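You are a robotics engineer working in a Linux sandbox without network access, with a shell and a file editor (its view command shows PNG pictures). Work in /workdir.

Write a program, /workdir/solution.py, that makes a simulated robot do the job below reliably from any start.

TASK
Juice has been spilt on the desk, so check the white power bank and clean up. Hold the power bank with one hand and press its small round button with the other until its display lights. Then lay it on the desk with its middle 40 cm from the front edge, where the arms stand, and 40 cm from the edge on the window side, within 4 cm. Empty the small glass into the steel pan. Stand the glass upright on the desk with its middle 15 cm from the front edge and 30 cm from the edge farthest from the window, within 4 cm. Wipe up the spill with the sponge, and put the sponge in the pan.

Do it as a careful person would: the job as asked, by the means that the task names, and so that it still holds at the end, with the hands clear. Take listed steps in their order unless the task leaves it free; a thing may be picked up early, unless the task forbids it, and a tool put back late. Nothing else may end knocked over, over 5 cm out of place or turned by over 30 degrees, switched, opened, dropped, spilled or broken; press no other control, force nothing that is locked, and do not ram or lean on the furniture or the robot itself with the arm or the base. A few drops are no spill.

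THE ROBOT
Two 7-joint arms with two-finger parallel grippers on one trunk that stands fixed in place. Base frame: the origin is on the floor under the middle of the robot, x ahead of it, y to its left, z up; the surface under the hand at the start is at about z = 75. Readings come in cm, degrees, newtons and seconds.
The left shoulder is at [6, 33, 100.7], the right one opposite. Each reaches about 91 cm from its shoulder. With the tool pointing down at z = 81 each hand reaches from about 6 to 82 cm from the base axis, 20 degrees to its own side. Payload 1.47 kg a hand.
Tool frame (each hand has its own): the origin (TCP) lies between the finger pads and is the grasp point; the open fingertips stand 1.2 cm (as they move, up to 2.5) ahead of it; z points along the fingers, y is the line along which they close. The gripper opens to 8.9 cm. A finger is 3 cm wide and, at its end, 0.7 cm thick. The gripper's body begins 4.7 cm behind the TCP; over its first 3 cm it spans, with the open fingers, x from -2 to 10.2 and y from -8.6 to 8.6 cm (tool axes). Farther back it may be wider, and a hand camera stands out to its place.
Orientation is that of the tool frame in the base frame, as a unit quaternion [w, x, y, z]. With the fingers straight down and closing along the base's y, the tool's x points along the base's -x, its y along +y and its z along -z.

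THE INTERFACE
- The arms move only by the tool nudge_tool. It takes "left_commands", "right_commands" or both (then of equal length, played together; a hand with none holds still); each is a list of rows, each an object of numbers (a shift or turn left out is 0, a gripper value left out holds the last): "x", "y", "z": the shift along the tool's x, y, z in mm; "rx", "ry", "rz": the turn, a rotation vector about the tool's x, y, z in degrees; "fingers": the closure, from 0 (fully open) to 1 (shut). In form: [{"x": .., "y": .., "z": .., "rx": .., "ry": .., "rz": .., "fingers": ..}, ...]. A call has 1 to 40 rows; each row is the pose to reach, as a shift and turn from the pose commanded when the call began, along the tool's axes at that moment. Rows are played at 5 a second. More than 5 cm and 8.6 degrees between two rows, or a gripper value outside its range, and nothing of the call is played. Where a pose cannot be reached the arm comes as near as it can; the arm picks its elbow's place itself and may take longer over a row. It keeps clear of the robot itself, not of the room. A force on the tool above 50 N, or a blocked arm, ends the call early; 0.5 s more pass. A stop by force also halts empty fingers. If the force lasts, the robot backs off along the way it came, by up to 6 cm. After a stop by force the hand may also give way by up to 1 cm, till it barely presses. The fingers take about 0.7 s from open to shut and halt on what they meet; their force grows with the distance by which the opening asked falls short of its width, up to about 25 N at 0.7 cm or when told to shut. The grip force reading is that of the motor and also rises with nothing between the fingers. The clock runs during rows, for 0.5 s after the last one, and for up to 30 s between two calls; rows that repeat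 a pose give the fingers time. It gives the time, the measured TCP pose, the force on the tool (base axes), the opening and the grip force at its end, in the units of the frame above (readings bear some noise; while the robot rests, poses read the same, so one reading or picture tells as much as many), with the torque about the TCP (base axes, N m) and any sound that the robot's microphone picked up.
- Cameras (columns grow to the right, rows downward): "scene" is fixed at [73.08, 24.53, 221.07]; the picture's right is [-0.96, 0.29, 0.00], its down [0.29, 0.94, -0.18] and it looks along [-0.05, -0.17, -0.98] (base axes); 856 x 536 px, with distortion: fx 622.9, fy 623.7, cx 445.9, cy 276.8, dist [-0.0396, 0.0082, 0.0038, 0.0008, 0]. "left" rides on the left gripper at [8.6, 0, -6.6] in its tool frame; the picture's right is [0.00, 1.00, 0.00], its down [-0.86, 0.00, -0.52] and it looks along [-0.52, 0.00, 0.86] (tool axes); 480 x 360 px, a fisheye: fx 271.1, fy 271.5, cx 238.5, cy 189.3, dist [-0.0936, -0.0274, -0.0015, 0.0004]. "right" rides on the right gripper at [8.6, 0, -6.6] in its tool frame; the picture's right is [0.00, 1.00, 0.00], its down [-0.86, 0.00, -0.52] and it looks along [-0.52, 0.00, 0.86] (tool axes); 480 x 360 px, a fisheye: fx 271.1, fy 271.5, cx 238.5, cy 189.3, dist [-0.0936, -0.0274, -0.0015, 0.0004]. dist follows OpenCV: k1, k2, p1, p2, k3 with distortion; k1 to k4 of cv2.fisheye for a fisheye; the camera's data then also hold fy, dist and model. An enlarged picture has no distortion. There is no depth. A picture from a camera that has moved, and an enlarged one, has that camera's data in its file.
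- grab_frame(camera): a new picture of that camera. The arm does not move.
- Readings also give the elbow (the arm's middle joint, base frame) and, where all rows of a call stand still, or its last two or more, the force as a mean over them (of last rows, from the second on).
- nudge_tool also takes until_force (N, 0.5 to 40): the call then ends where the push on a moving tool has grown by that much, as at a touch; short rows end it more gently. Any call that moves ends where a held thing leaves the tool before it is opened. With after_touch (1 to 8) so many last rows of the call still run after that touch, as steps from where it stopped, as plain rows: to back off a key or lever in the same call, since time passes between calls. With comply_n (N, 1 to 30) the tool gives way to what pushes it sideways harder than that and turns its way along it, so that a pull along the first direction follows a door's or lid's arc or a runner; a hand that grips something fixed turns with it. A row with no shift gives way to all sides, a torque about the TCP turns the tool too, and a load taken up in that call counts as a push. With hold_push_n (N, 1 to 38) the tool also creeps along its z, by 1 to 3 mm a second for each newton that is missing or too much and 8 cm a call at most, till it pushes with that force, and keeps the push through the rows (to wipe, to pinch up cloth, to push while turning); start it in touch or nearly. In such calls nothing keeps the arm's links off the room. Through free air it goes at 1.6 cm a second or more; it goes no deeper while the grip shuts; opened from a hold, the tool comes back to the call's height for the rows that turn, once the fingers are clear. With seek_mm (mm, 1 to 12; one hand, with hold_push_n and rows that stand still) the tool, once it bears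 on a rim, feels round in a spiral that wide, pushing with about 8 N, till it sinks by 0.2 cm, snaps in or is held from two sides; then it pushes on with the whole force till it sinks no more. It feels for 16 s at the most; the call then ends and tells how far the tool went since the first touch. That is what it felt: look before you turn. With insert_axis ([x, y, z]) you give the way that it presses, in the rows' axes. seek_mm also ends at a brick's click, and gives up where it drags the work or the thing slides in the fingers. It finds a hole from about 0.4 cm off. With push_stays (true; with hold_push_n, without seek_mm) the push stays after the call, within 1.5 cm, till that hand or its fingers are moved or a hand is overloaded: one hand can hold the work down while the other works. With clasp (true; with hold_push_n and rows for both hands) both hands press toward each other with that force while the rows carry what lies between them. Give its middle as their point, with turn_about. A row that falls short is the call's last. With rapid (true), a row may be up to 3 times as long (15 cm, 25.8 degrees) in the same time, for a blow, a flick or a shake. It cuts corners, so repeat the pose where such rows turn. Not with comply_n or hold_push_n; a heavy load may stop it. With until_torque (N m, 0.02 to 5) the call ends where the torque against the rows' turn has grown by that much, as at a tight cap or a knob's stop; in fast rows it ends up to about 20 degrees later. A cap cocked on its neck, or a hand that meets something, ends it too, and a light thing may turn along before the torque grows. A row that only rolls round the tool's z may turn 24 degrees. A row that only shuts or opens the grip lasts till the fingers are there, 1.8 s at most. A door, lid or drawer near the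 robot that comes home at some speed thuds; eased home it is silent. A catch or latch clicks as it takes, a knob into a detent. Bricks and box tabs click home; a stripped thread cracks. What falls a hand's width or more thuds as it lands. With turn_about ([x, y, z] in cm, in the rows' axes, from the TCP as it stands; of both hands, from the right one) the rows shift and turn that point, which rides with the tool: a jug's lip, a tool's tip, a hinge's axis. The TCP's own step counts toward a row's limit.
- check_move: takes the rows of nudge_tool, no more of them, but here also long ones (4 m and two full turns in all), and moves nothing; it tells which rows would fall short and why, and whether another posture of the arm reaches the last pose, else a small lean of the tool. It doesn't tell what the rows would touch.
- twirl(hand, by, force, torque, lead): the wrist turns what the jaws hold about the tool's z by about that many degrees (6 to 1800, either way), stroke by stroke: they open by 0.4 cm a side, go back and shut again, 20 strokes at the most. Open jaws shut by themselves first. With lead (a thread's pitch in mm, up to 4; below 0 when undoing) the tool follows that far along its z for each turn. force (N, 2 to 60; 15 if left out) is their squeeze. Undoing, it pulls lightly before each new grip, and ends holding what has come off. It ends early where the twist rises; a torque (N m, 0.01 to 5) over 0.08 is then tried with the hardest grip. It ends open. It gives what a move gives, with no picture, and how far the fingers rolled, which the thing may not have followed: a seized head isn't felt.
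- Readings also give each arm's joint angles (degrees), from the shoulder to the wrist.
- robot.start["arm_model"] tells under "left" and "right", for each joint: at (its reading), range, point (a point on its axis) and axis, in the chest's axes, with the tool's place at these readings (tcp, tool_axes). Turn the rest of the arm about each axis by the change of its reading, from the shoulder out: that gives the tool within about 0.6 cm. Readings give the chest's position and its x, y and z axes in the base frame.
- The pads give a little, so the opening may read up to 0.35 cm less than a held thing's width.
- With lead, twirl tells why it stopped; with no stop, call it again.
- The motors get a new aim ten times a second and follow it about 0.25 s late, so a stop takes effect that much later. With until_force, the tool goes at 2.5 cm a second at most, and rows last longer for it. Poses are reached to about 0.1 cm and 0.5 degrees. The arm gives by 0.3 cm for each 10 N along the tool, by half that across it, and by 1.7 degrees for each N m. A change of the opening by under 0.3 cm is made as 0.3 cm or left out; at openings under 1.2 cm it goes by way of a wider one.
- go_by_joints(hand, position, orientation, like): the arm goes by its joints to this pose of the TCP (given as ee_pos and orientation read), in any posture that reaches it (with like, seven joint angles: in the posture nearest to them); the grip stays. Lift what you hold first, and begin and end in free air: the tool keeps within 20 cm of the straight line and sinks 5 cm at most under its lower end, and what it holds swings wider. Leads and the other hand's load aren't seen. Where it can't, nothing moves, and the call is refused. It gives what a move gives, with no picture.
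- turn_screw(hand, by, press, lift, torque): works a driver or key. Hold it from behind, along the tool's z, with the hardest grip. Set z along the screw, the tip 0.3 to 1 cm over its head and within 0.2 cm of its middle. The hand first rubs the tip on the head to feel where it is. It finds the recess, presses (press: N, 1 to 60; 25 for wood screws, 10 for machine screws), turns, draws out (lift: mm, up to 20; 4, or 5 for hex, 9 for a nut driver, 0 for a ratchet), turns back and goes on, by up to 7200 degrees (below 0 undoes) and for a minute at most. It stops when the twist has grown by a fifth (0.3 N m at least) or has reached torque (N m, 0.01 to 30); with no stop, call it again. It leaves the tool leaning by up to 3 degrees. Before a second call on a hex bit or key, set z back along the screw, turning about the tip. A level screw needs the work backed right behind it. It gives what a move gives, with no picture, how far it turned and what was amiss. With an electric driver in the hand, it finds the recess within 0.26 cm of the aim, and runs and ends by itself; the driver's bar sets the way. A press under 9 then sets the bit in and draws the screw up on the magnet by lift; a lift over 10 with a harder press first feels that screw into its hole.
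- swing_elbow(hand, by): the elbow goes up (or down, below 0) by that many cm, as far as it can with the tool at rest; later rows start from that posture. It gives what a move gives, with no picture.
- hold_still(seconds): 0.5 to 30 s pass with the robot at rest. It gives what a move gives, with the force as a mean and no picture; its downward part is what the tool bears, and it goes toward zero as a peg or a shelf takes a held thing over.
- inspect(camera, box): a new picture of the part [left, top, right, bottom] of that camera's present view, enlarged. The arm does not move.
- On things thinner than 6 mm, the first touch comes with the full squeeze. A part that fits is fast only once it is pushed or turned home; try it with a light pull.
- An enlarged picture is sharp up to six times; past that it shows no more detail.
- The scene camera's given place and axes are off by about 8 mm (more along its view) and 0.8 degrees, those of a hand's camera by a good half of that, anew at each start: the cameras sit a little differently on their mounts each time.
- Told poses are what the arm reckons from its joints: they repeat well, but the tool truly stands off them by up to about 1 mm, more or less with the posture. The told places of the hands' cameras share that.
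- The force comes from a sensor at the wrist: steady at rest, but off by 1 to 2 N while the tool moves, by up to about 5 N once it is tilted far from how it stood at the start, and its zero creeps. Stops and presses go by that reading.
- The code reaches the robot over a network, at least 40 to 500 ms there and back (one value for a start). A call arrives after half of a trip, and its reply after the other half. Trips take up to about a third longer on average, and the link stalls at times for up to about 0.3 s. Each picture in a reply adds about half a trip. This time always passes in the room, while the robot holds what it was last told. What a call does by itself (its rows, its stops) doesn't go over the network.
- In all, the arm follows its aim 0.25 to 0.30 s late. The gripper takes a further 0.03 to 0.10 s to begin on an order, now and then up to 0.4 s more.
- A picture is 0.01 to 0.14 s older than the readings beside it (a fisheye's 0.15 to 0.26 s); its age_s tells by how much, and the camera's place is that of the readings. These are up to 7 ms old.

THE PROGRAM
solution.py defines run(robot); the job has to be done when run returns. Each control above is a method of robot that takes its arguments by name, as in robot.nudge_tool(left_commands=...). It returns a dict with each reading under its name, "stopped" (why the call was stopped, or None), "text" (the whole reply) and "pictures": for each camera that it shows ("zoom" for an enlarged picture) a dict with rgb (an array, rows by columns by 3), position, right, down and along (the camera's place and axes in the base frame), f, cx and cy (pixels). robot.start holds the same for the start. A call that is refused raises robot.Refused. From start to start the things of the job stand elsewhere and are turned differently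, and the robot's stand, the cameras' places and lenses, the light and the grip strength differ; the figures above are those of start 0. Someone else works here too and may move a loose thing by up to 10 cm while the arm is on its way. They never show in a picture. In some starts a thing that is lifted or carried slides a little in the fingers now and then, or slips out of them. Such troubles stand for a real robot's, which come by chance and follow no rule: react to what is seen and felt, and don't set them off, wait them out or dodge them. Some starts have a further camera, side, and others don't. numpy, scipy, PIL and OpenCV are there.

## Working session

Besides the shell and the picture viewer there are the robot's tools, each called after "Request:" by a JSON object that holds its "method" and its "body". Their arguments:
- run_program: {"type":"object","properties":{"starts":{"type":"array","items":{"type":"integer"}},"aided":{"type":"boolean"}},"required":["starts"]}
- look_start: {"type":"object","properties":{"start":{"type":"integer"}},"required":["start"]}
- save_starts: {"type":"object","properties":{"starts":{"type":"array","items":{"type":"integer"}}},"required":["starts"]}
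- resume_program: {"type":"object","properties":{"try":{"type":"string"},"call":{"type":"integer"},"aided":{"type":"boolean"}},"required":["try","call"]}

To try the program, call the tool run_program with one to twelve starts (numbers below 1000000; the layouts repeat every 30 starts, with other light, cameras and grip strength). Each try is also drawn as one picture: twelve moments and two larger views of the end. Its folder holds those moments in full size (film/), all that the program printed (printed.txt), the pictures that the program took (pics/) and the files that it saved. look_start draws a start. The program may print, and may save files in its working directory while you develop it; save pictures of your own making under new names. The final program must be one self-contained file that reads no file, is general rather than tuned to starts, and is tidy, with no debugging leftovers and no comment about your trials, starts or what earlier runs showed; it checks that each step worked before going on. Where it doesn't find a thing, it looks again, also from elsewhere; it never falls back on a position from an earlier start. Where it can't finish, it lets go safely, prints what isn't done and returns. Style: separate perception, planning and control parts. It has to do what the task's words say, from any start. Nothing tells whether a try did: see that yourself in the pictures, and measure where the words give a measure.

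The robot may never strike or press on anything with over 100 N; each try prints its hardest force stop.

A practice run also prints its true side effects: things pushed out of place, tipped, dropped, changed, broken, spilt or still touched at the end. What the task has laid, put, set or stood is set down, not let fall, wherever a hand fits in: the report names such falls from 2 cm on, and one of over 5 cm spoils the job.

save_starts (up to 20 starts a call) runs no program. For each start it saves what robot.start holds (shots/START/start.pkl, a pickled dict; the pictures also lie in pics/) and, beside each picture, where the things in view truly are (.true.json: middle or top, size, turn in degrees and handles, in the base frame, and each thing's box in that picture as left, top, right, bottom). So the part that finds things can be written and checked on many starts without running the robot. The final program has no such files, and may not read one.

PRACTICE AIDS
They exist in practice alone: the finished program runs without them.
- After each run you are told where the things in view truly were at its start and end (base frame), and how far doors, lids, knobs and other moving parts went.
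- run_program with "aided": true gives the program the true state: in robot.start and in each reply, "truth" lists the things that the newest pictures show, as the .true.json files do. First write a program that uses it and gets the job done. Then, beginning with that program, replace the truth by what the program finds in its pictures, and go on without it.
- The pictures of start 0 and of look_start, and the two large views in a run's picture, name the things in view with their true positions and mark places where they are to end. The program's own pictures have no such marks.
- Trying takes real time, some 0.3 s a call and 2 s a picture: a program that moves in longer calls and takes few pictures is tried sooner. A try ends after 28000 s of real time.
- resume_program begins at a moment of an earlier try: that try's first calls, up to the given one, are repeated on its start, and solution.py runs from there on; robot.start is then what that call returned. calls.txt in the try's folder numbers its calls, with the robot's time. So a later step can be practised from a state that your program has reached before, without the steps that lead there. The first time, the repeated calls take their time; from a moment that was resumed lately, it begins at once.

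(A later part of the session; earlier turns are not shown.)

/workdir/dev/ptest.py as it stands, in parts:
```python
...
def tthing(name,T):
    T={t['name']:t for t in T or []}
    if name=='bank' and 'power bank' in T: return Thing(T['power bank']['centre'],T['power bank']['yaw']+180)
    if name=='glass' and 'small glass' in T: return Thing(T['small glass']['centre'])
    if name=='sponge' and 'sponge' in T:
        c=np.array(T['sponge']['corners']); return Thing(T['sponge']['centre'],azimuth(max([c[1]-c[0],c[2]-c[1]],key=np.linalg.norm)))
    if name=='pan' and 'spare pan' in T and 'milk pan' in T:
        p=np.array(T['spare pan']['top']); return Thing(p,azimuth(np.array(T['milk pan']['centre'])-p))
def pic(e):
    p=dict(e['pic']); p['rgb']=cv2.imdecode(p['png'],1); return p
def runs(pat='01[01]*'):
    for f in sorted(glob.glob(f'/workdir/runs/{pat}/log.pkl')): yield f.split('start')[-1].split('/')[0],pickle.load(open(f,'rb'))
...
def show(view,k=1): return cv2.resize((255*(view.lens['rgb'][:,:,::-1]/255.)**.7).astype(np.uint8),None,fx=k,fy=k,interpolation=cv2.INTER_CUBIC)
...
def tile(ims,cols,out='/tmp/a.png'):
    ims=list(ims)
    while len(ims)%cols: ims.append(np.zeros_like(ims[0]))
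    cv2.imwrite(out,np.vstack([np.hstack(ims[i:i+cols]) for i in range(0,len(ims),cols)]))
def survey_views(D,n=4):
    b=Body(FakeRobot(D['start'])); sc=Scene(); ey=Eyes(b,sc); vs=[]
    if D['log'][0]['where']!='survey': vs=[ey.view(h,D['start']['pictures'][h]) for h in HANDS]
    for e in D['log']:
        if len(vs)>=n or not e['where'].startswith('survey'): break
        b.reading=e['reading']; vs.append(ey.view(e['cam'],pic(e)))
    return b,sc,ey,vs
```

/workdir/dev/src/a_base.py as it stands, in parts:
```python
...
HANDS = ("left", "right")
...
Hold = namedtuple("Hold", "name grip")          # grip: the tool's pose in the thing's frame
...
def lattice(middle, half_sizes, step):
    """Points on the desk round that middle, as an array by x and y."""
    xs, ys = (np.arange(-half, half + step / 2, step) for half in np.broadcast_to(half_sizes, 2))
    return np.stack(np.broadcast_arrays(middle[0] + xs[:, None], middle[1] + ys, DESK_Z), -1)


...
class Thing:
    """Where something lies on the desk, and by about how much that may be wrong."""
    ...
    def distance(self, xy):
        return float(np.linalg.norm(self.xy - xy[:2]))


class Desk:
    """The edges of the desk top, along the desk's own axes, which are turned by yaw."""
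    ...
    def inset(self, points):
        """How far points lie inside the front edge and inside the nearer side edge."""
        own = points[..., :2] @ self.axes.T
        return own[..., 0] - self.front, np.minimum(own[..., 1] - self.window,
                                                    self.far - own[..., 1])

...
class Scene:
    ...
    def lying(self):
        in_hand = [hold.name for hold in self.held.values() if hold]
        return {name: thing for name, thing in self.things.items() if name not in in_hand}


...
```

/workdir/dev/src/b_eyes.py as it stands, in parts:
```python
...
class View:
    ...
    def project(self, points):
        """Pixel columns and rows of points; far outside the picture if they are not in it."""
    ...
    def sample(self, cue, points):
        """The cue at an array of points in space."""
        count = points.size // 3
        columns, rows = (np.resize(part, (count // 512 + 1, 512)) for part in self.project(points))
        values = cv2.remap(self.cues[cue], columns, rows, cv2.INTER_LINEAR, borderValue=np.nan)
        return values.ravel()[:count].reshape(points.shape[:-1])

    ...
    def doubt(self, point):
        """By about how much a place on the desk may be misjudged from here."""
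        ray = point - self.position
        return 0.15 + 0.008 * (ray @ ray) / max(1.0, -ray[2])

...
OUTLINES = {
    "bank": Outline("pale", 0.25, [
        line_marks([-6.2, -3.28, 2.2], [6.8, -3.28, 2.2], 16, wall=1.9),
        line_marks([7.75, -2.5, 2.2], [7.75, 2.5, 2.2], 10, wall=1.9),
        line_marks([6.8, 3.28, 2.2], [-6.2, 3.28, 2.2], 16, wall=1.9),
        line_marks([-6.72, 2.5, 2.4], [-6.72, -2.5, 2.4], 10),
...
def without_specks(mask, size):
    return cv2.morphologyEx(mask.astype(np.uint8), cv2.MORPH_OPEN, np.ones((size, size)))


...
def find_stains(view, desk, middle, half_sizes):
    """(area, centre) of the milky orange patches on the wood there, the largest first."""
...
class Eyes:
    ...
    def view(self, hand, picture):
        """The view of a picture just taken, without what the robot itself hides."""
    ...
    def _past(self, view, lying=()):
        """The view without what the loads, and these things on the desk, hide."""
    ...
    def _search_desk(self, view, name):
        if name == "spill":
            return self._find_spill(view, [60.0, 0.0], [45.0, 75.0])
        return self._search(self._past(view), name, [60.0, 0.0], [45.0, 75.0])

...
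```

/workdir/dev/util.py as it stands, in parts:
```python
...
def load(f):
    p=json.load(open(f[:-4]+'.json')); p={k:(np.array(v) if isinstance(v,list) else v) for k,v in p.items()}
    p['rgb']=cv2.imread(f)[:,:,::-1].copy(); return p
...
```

```bash
cd /workdir/dev; cat > /tmp/t_spill.py <<'E'
exec(open('/workdir/dev/ptest.py').read())
N=found=false=0
for s,D in runs(sys.argv[1]):
    top=[t for t in D['start']['truth'] if t['name']=='repair desk'][0]['top']
    b,sc,ey,vs=survey_views(D,4); sc.desk=Desk(top[0]-43.2,top[1]-60,top[1]+60)
    true={n:tthing(n,D['start']['truth']) for n in OUTLINES}; sp=np.array([top[0]-29.2,top[1]-7])
    for i,e in enumerate(D['log']):
        b.reading=e['reading']
        for h in HANDS: sc.held[h]=e['held'][h] and Hold(*e['held'][h])
        for n in OUTLINES: true[n]=tthing(n,e['truth']) or (Thing(*e['things'][n]) if n in e['things'] else true[n])
        v=ey.view(e['cam'],pic(e)); sc.things={k:t for k,t in true.items() if t}; N+=1
        if ey._search_desk(v,'spill'):
            t=sc.things['spill']
            if t.distance(sp)>3.5: false+=1; print('FALSE',s,i,e['where'],t.xy,round(t.doubt,2),sp,find_stains(ey._past(v,sc.lying()),sc.desk,[60,0],[45,75])[:2])
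            else: found+=1
print(N,found,false)
E
(python3 /tmp/t_spill.py '01[01]*' > /tmp/fp1.txt 2>&1 &  python3 /tmp/t_spill.py '01[23]*' > /tmp/fp2.txt 2>&1; wait); cat /tmp/fp1.txt /tmp/fp2.txt | sed 's/np.float64//g' | cut -c1-200 | head -70
```

```text
FALSE 0 13 empty_glass>locate>look_at [44.92 -3.83] 1.85 [43. -7.] [(17.75, array([44.92, -3.83]))]
FALSE 0 15 empty_glass>fetch>take>look [48.41 35.77] 0.53 [43. -7.] [(27.9375, array([48.41, 35.77])), (1.25, array([45.75, 39.12]))]
FALSE 0 16 empty_glass>fetch>take>look [51.39 34.24] 0.48 [43. -7.] [(41.8125, array([51.39, 34.24]))]
FALSE 0 18 empty_glass>fetch>take>look [51.55 33.61] 0.47 [43. -7.] [(36.875, array([51.55, 33.61])), (2.5625, array([100.  ,  31.25]))]
FALSE 0 27 clean_up>fetch>take>look [35.94 21.8 ] 0.41 [43. -7.] [(36.5, array([35.94, 21.8 ])), (16.6875, array([51.45,  1.35]))]
FALSE 0 28 clean_up>fetch>take>look [37.21 20.57] 0.43 [43. -7.] [(41.25, array([37.21, 20.57])), (20.875, array([51.37,  3.85]))]
FALSE 0 30 clean_up>fetch>take>look [37.49 19.88] 0.42 [43. -7.] [(30.5, array([37.49, 19.88])), (26.0625, array([50.7 ,  4.25]))]
FALSE 0 32 clean_up>wipe [61.93 -2.38] 1.97 [43. -7.] [(20.0625, array([61.93, -2.38])), (5.0625, array([65.41,  3.35]))]
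FALSE 1 28 clean_up>fetch>take>look [32.83 22.95] 0.34 [43. -7.] [(23.75, array([32.83, 22.95]))]
FALSE 1 30 clean_up>fetch>take>look [33.05 22.62] 0.38 [43. -7.] [(24.875, array([33.05, 22.62]))]
FALSE 12 11 check_bank>put_at_goal>lay>look [ 53.26 -23.37] 2.05 [ 43. -22.] [(20.8125, array([ 53.26, -23.37])), (1.25, array([ 74.62, -48.25]))]
FALSE 12 31 clean_up>wipe>look [ 32.03 -17.82] 0.93 [ 43. -22.] [(15.3125, array([ 32.03, -17.82]))]
FALSE 12 33 clean_up>stow_sponge>bring_over_pan>look [64.54  7.97] 0.58 [ 43. -22.] [(21.75, array([64.54,  7.97]))]
FALSE 13 2 check_bank>fetch>locate>look_at [35.6   7.39] 1.68 [43. -7.] [(31.875, array([35.6 ,  7.39])), (29.4375, array([44.3 , -4.05]))]
FALSE 13 3 check_bank>fetch>take>look [ 64.51 -33.56] 0.91 [43. -7.] [(20.25, array([ 64.51, -33.56])), (2.0, array([ 63.38, -37.69]))]
FALSE 13 4 check_bank>fetch>take>look [ 64.11 -32.32] 0.68 [43. -7.] [(17.9375, array([ 64.11, -32.32])), (3.6875, array([ 63.68, -37.  ]))]
FALSE 13 15 empty_glass>fetch>take>look [33.25 48.16] 0.92 [43. -7.] [(32.75, array([33.25, 48.16]))]
FALSE 13 16 empty_glass>fetch>take>look [34.33 47.55] 0.64 [43. -7.] [(47.5625, array([34.33, 47.55]))]
FALSE 13 17 empty_glass>fetch>take>look [35.26 47.12] 0.43 [43. -7.] [(50.375, array([35.26, 47.12]))]
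FALSE 13 18 empty_glass>fetch>take>look [34.2  47.61] 0.45 [43. -7.] [(45.375, array([34.2 , 47.61]))]
FALSE 16 31 empty_glass>fetch>take>look [38.  52.8] 1.05 [48. -2.] [(36.5, array([38. , 52.8]))]
FALSE 16 32 empty_glass>fetch>take>look [38.87 52.05] 0.63 [48. -2.] [(45.4375, array([38.87, 52.05]))]
FALSE 16 33 empty_glass>fetch>take>look [38.05 52.5 ] 0.5 [48. -2.] [(36.1875, array([38.05, 52.5 ]))]
FALSE 16 43 clean_up>fetch>take>look [45.28 29.52] 1.76 [48. -2.] [(17.625, array([45.28, 29.52])), (3.0, array([47.1 ,  1.06]))]
FALSE 16 44 clean_up>fetch>take>look [46.36 28.7 ] 0.4 [48. -2.] [(30.125, array([46.36, 28.7 ]))]
FALSE 16 45 clean_up>fetch>take>look [45.52 29.22] 1.51 [48. -2.] [(22.25, array([45.52, 29.22]))]
FALSE 16 46 clean_up>wipe>look [41.37 11.89] 0.41 [48. -2.] [(45.5625, array([41.37, 11.89]))]
FALSE 17 29 clean_up>fetch>take>look [39.14 10.51] 1.1 [ 43. -12.] [(64.4375, array([39.14, 10.51])), (53.25, array([ 42.99, -11.19]))]
FALSE 2 27 clean_up>fetch>take>look [52.53  5.93] 0.4 [48. -7.] [(33.0, array([52.53,  5.93])), (9.6875, array([36.7 , 31.84]))]
FALSE 2 28 clean_up>fetch>take>look [52.32  8.39] 0.35 [48. -7.] [(35.9375, array([52.32,  8.39])), (28.125, array([38.33, 29.92]))]
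FALSE 2 29 clean_up>fetch>take>look [40.82 28.07] 1.19 [48. -7.] [(15.375, array([40.82, 28.07])), (6.5625, array([52.19, 11.73]))]
FALSE 2 30 clean_up>fetch>take>look [52.42  9.78] 0.33 [48. -7.] [(41.625, array([52.42,  9.78])), (28.4375, array([38.52, 29.71]))]
FALSE 21 8 check_bank>light_display>press_button [52.7 -4.6] 1.38 [ 48. -12.] [(16.5625, array([52.7, -4.6])), (8.8125, array([39.69, -3.48]))]
FALSE 21 9 check_bank>light_display>press_button [52.17 -3.58] 1.21 [ 48. -12.] [(19.625, array([52.17, -3.58])), (16.0625, array([39.88, -3.35]))]
FALSE 21 12 check_bank>put_at_goal>locate>look_at [90.93  5.32] 1.8 [ 48. -12.] [(16.3125, array([90.93,  5.32])), (5.375, array([ 47.77, -14.35]))]
FALSE 23 28 clean_up>fetch>take>look [54.04 15.65] 0.44 [48. -7.] [(35.4375, array([54.04, 15.65])), (3.625, array([49.75, -3.52]))]
FALSE 23 29 clean_up>fetch>take>look [56.59 13.45] 0.48 [48. -7.] [(41.0625, array([56.59, 13.45])), (3.6875, array([74.24, -7.29]))]
FALSE 23 30 clean_up>fetch>take>look [54.64 15.12] 0.42 [48. -7.] [(40.125, array([54.64, 15.12]))]
FALSE 23 31 clean_up>wipe>look [40.45  9.43] 0.43 [48. -7.] [(40.0, array([40.45,  9.43]))]
FALSE 27 3 check_bank>fetch>take>look [65.21 -8.09] 2.29 [53. -7.] [(15.4375, array([65.21, -8.09])), (1.0, array([ 76.88, -34.88]))]
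FALSE 27 43 clean_up>wipe>look [43.75  7.76] 0.49 [53. -7.] [(30.3125, array([43.75,  7.76]))]
FALSE 3 27 clean_up>fetch>take>look [91.19  4.49] 1.27 [53. -7.] [(36.0, array([91.19,  4.49])), (27.5, array([52.78, -7.32]))]
484 118 42
FALSE 5 18 clean_up>fetch>locate>look_at [48.43 -8.44] 0.61 [ 48. -12.] [(16.5, array([48.43, -8.44])), (11.9375, array([ 48.21, -13.37]))]
FALSE 6 8 check_bank>light_display>press_button [52.66 -4.98] 1.62 [ 53. -12.] [(16.5, array([52.66, -4.98]))]
FALSE 7 20 clean_up>fetch>take [53.48 17.99] 0.43 [48. -2.] [(28.375, array([53.48, 17.99])), (11.9375, array([47.97, -1.61]))]
FALSE 10 20 clean_up>fetch>take [42.06 17.28] 1.58 [48. -7.] [(21.0625, array([42.06, 17.28])), (12.4375, array([48.89, -7.19]))]
FALSE 11 18 clean_up>fetch>locate>look_at [48.41 -3.32] 1.01 [48. -7.] [(18.1875, array([48.41, -3.32])), (1.5, array([47.23, -8.02]))]
FALSE 15 12 empty_glass>fetch>take [34.05 47.41] 0.77 [43. -7.] [(44.3125, array([34.05, 47.41]))]
FALSE 15 13 empty_glass>fetch>take [35.25 46.58] 0.59 [43. -7.] [(54.125, array([35.25, 46.58]))]
FALSE 19 13 empty_glass>fetch>take [32.45 49.02] 0.89 [43. -7.] [(21.625, array([32.45, 49.02]))]
FALSE 19 20 clean_up>fetch>take [50.1  18.67] 0.59 [43. -7.] [(31.6875, array([50.1 , 18.67])), (11.25, array([41.57, -3.8 ]))]
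FALSE 22 11 check_bank>light_display>press_button [46.68 -2.87] 1.72 [48. -7.] [(17.8125, array([46.68, -2.87])), (7.125, array([58.02, -3.32]))]
FALSE 25 20 clean_up>fetch>take [80.44 18.01] 0.9 [48. -7.] [(20.5625, array([80.44, 18.01])), (8.3125, array([56.83, 12.24]))]
FALSE 9 31 clean_up>fetch>take [57.2  10.84] 0.44 [48. -7.] [(25.0625, array([57.2 , 10.84])), (6.875, array([51.04, -3.84]))]
432 195 12
```

```bash
cd /workdir/dev; cat > /tmp/t_spill2.py <<'E'
exec(open('/workdir/dev/ptest.py').read())
ims=[]
for pat,ii in (('01[01]_start0',(16,28)),('01[01]_start2',(28,)),('01[01]_start23',(29,31)),('012_start5',(18,)),('013_start11',(18,)),('013_start9',(31,)),('013_start15',(13,))):
  for s,D in runs(pat):
   for i in ii:
    top=[t for t in D['start']['truth'] if t['name']=='repair desk'][0]['top']
    b,sc,ey,vs=survey_views(D,4); sc.desk=Desk(top[0]-43.2,top[1]-60,top[1]+60); e=D['log'][i]; b.reading=e['reading']
    for h in HANDS: sc.held[h]=e['held'][h] and Hold(*e['held'][h])
    sc.things={n:tthing(n,e['truth']) or Thing(*e['things'][n]) for n in OUTLINES}
    v=ey.view(e['cam'],pic(e)); im=show(v,1.3); pv=ey._past(v,sc.lying())
    m=cv2.resize(np.isnan(pv.cues['pale']).astype(np.uint8),im.shape[1::-1]); cv2.drawContours(im,cv2.findContours(m,cv2.RETR_LIST,cv2.CHAIN_APPROX_NONE)[0],-1,(255,0,0),1)
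    for a,xy in find_stains(pv,sc.desk,[60,0],[45,75]):
        u,w=v.project(np.append(xy,75)[None]); cv2.putText(im,'x%d'%a,(int(u[0]*1.3)-5,int(w[0]*1.3)+5),0,.6,(0,255,0),2)
    ims.append(im)
tile(ims,3)
E
python3 /tmp/t_spill2.py
```

```text
(no output)
```

View /tmp/a.png

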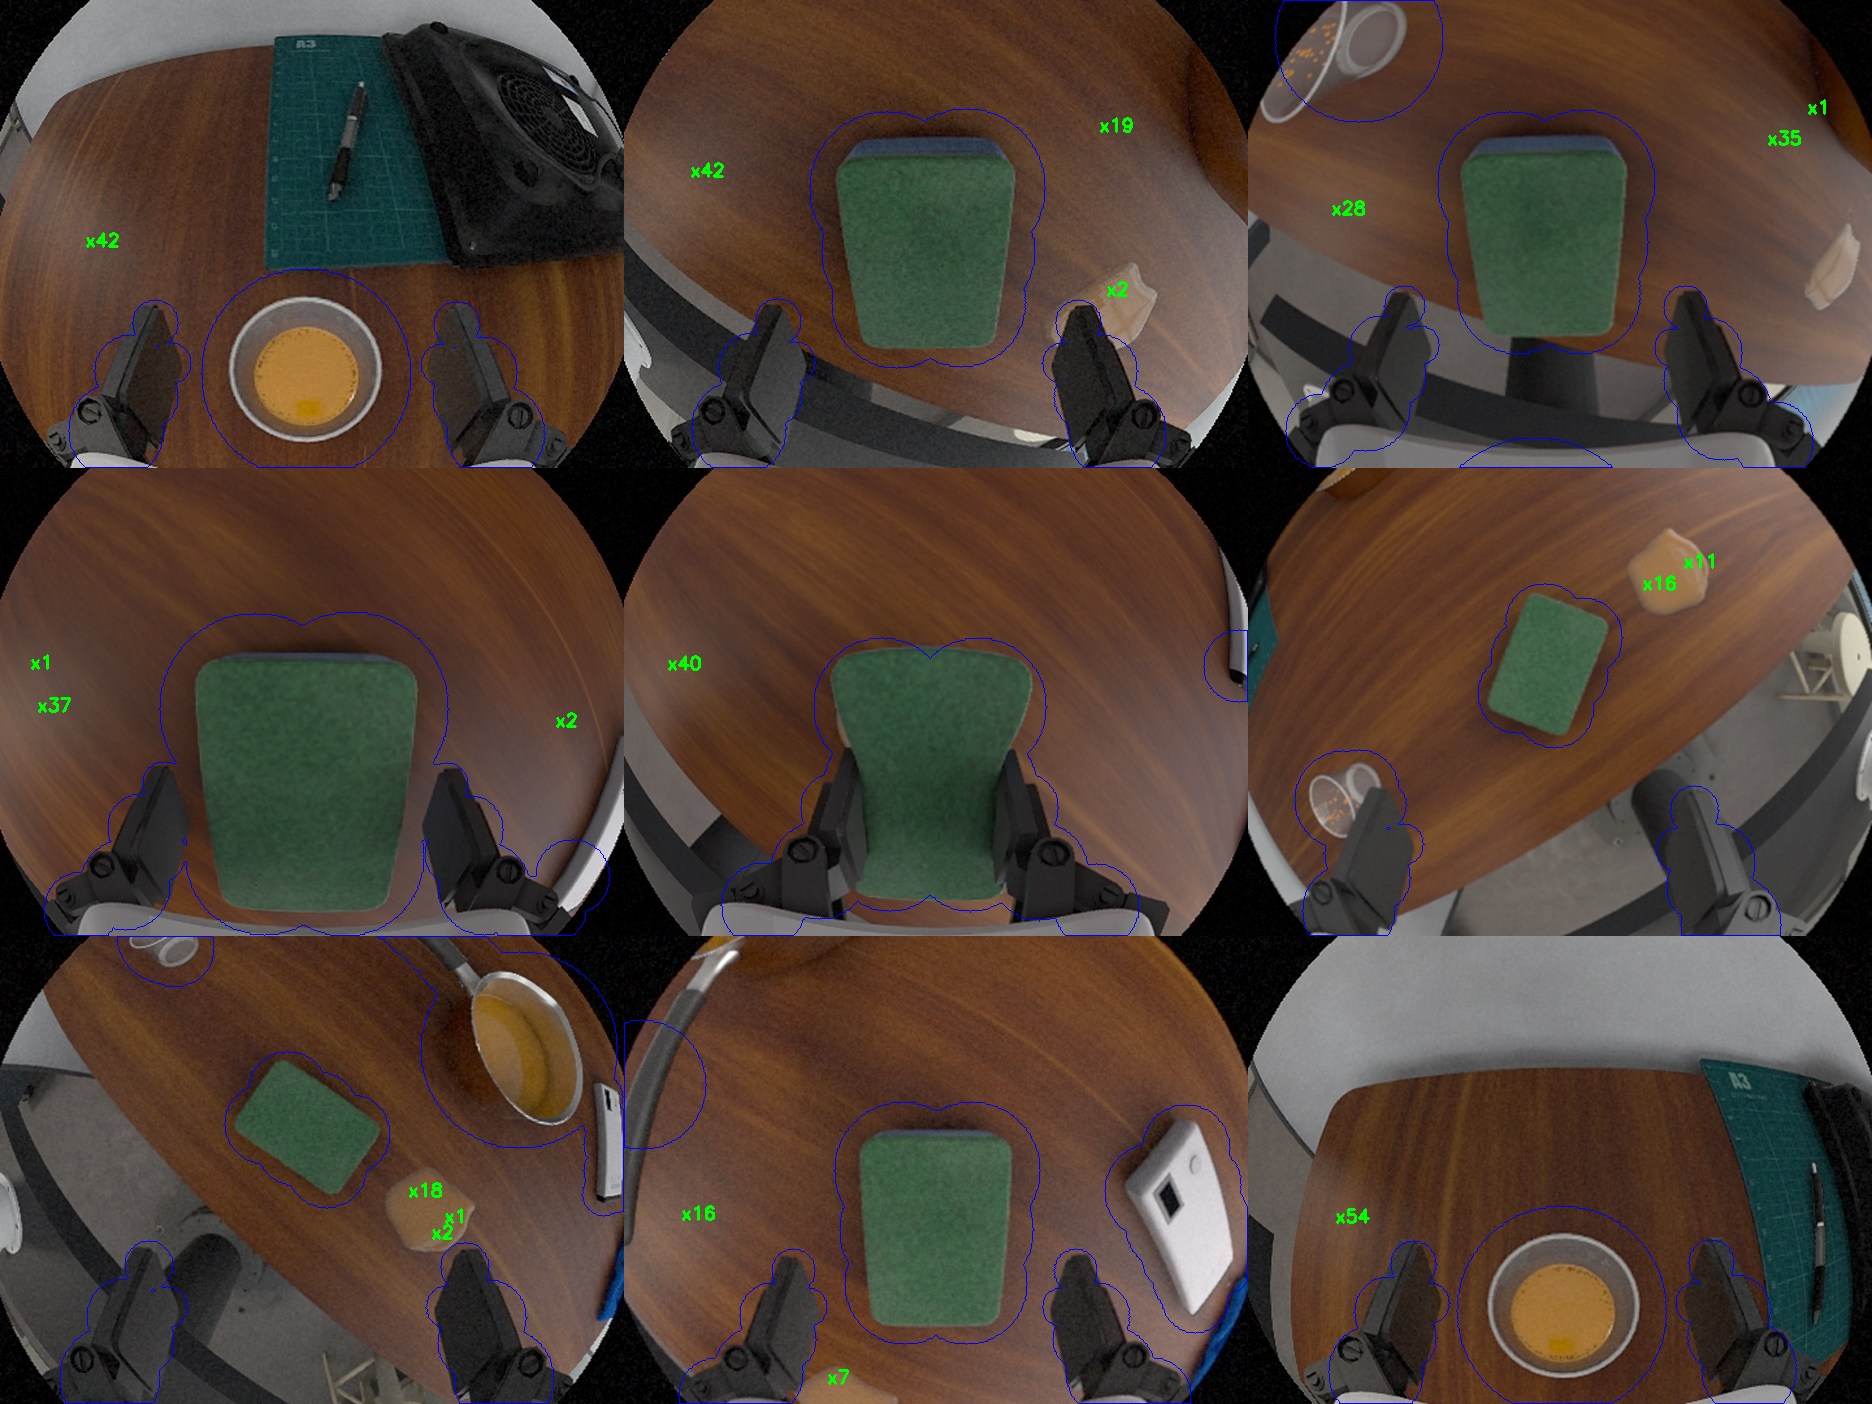

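```bash
cd /workdir/dev; cat > /tmp/t_spill3.py <<'E'
exec(open('/workdir/dev/ptest.py').read())
def stains(view, desk, middle, half_sizes, wg, thr):
    step = 0.25
    cells = lattice(middle, half_sizes, step)
    pale, warm = view.sample("pale", cells)+wg*view.sample("yellow",cells), view.sample("warm", cells)
    wood = distance_transform_edt((warm > 0.3) & (np.minimum(*desk.inset(cells)) > 0.5)) > 3
    if not wood.any(): return []
    nearest_wood = distance_transform_edt(~wood, return_distances=False, return_indices=True)
    levels = (40 * pale[tuple(nearest_wood)]).astype(np.uint8)
    smooth=cv2.GaussianBlur(levels / 40, (0, 0), 1.0)
    excess = smooth - cv2.medianBlur(levels, 71) / 40
    count, labels = cv2.connectedComponents(without_specks(wood & (excess > thr), 4))
    out=[]
    for l in range(1,count):
        m=labels==l
        if m.sum()<16: continue
        d=distance_transform_edt(~m)-distance_transform_edt(m)
        inner,outer=(d<0)&(d>-3.5),(d>0)&(d<3.5)&wood
        out.append((m.sum()/16,cells[m].mean(0)[:2],np.median(smooth[inner])-np.median(smooth[outer]),np.median(excess[m]),np.median(warm[inner])-np.median(warm[outer])))
    return out
R=[]
for s,D in runs(sys.argv[1]):
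    top=[t for t in D['start']['truth'] if t['name']=='repair desk'][0]['top']
    b,sc,ey,vs=survey_views(D,4); sc.desk=Desk(top[0]-43.2,top[1]-60,top[1]+60)
    true={n:tthing(n,D['start']['truth']) for n in OUTLINES}; sp=np.array([top[0]-29.2,top[1]-7]); wiped=False
    for i,e in enumerate(D['log']):
        b.reading=e['reading']
        for h in HANDS: sc.held[h]=e['held'][h] and Hold(*e['held'][h])
        for n in OUTLINES: true[n]=tthing(n,e['truth']) or (Thing(*e['things'][n]) if n in e['things'] else true[n])
        v=ey.view(e['cam'],pic(e)); sc.things={k:t for k,t in true.items() if t}
        if e['where']=='clean_up>wipe': wiped=True
        pv=ey._past(v,sc.lying()); hid=np.isnan(pv.sample('pale',lattice(sp,5.,1.))).mean()
        R.append(dict(s=s,i=i,where=e['where'],wiped=wiped,hid=hid,sp=sp,doubt=v.doubt(np.append(sp,75)),cam=v.position,res={(wg,thr):stains(pv,sc.desk,[55,0],[30,60],wg,thr) for wg,thr in ((0,.25),(.5,.22),(1,.2))}))
pickle.dump(R,open(sys.argv[2],'wb'))
E
(python3 /tmp/t_spill3.py '01[01]*' /tmp/r1.pkl &  python3 /tmp/t_spill3.py '01[23]*' /tmp/r2.pkl; wait); cat > /tmp/an.py <<'E'
import pickle,numpy as np
np.set_printoptions(precision=2,suppress=True,linewidth=170)
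R=pickle.load(open('/tmp/r1.pkl','rb'))+pickle.load(open('/tmp/r2.pkl','rb'))
for key in R[0]['res']:
    T=[];F=[];F1=[];miss=0
    for r in R:
        t=[x for x in r['res'][key] if np.linalg.norm(x[1]-r['sp'])<5 and not r['wiped']]
        if not r['wiped'] and r['hid']<.05 and r['doubt']<1.0:
            if t: x=max(t,key=lambda x:x[0]); T.append((x[0],np.linalg.norm(x[1]-r['sp']),*x[2:]))
            else: miss+=1
        for x in r['res'][key]:
            if np.linalg.norm(x[1]-r['sp'])>7 or r['wiped']: (F if x[0]>15 else F1).append((x[0],0,*x[2:]))
    print(key,'true',len(T),'miss',miss);print(np.percentile(T,[0,3,10,50,90,100],axis=0)); print('false big',len(F));print(np.percentile(F,[0,50,90,97,100],axis=0));print('false small',len(F1));print(np.percentile(F1,[50,90,97,100],axis=0))
E
python3 /tmp/an.py
```

```text
(0, 0.25) true 262 miss 3
[[ 1.75  0.07 -0.01  0.29 -0.48]
 [13.44  0.44  0.08  0.32 -0.41]
 [24.03  0.66  0.16  0.33 -0.39]
 [43.91  1.12  0.37  0.46 -0.12]
 [56.31  1.78  0.6   0.8   0.03]
 [61.69  3.59  0.71  0.89  0.08]]
false big 102
[[15.06  0.    0.04  0.28 -0.42]
 [26.22  0.    0.11  0.32 -0.08]
 [45.96  0.    0.27  0.38 -0.02]
 [49.36  0.    0.32  0.44 -0.01]
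 [64.44  0.    0.52  0.63  0.  ]]
false small 238
[[ 4.91  0.    0.07  0.29 -0.04]
 [12.52  0.    0.36  0.42  0.01]
 [14.49  0.    0.53  0.69  0.03]
 [14.94  0.    0.91  1.03  0.08]]
(0.5, 0.22) true 262 miss 3
[[ 8.06  0.16 -0.01  0.3  -0.47]
 [25.07  0.46  0.18  0.34 -0.4 ]
 [39.21  0.76  0.24  0.36 -0.37]
 [49.16  1.14  0.38  0.47 -0.09]
 [55.12  1.54  0.52  0.73  0.02]
 [60.12  3.36  0.63  0.81  0.06]]
false big 79
[[15.88  0.    0.04  0.25 -0.42]
 [30.06  0.    0.1   0.28 -0.04]
 [42.43  0.    0.18  0.32 -0.  ]
 [46.97  0.    0.25  0.39  0.03]
 [50.12  0.    0.46  0.61  0.09]]
false small 271
[[ 3.56  0.    0.05  0.25 -0.01]
 [11.    0.    0.24  0.32  0.03]
 [13.17  0.    0.41  0.46  0.05]
 [14.88  0.    0.83  1.02  0.08]]
(1, 0.2) true 262 miss 3
[[ 8.62  0.2  -0.01  0.34 -0.43]
 [25.24  0.53  0.25  0.38 -0.38]
 [41.    0.74  0.27  0.4  -0.35]
 [49.31  1.16  0.36  0.5  -0.09]
 [53.12  1.56  0.44  0.65  0.02]
 [58.5   3.44  0.58  0.73  0.06]]
false big 402
[[15.06  0.    0.03  0.21 -0.14]
 [27.34  0.    0.1   0.25  0.06]
 [52.61  0.    0.13  0.28  0.09]
 [63.42  0.    0.14  0.29  0.1 ]
 [93.25  0.    0.67  0.81  0.42]]
false small 2139
[[ 2.62  0.    0.05  0.22  0.03]
 [ 8.5   0.    0.09  0.24  0.06]
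 [12.12  0.    0.11  0.26  0.07]
 [15.    0.    0.78  1.02  0.13]]
```

```bash
cat > /tmp/an2.py <<'E'
import pickle,numpy as np
np.set_printoptions(precision=1,suppress=True,linewidth=170)
R=pickle.load(open('/tmp/r1.pkl','rb'))+pickle.load(open('/tmp/r2.pkl','rb'))
key=(1,.2)
for r in R:
    t=[x for x in r['res'][key] if np.linalg.norm(x[1]-r['sp'])<5 and not r['wiped']]
    if not r['wiped'] and r['hid']<.05 and r['doubt']<1.0:
        x=max(t,key=lambda x:x[0]) if t else None
        if not x or x[0]<35 or x[2]<.22: print('weak',r['s'],r['i'],r['where'],r['cam']-[*r['sp'],75],x and np.array([x[0],x[2]*10]))
for r in R:
    for x in r['res'][key]:
        if (np.linalg.norm(x[1]-r['sp'])>7 or r['wiped']) and x[2]>.17 and (x[0]>10 or np.linalg.norm(x[1]-r['sp'])<9): print('false',r['s'],r['i'],r['where'],x[1],r['sp'],'area %.1f sharp %.2f dwarm %.2f'%(x[0],x[2],x[4]))
E
python3 /tmp/an2.py
```

```text
weak 0 23 empty_glass>put_at_goal>locate>look_at [ 0.7 36.7 29.9] [28.7  3.8]
weak 1 27 clean_up>fetch>take>look [-2.  22.1 18.8] [31.8  4.5]
weak 2 27 clean_up>fetch>take>look [ 2.2 27.5 19.8] [26.6  3.5]
weak 2 28 clean_up>fetch>take>look [ 2.  27.4 15.9] [18.6  3.3]
weak 23 15 empty_glass>fetch>take>look [ 8.7 41.7 25.1] [29.5  2.4]
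weak 23 22 empty_glass>put_at_goal>lay>look [ 0.8 38.9 20. ] [ 8.6 -0. ]
weak 27 34 empty_glass>put_at_goal>lay>look [ 0.  38.1 19.8] [25.2  2.3]
weak 28 3 check_bank>fetch>take>look [ 8.  17.6 13.8] [27.8  4.7]
weak 28 4 check_bank>fetch>take>look [ 8.  17.5  9.9] [9.3 3.9]
weak 3 15 empty_glass>fetch>take>look [-8.6 39.2 23.8] [8.7 1.5]
weak 3 16 empty_glass>fetch>take>look [-8.6 39.2 19.8] None
weak 3 18 empty_glass>fetch>take>look [-8.6 39.2 18.8] None
weak 3 22 empty_glass>put_at_goal>lay>look [ 0.5 38.2 18.7] [11.2 -0.1]
weak 4 17 empty_glass>fetch>take>look [ 8.5 25.6 15.2] [25.1  3.8]
weak 4 18 empty_glass>fetch>take>look [ 8.5 25.7 19.2] [32.7  3.5]
weak 11 11 empty_glass>fetch>locate>look_at [-4.2 28.  30.4] [17.3  0.5]
weak 11 12 empty_glass>fetch>take [-4.1 29.6 25.2] None
weak 11 19 clean_up>fetch>take [-3.6 22.  18.1] [25.2  0.3]
weak 19 15 empty_glass>settle>inspect>locate>look_at [ 1.2 36.9 30.8] [31.1  4.1]
weak 8 15 empty_glass>settle>inspect>locate>look_at [ 2.3 36.5 30.3] [34.4  3.6]
false 1 25 clean_up>locate>look_at [77.  19.1] [43. -7.] area 18.8 sharp 0.62 dwarm -0.01
false 16 4 check_bank>fetch>take>look [80.1 14.5] [48. -2.] area 10.4 sharp 0.18 dwarm -0.20
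false 16 40 clean_up>locate>look_at [83.5 16.9] [48. -2.] area 17.0 sharp 0.67 dwarm -0.01
false 28 1 survey>look_at [51.  46.3] [48. -7.] area 12.5 sharp 0.53 dwarm -0.17
```

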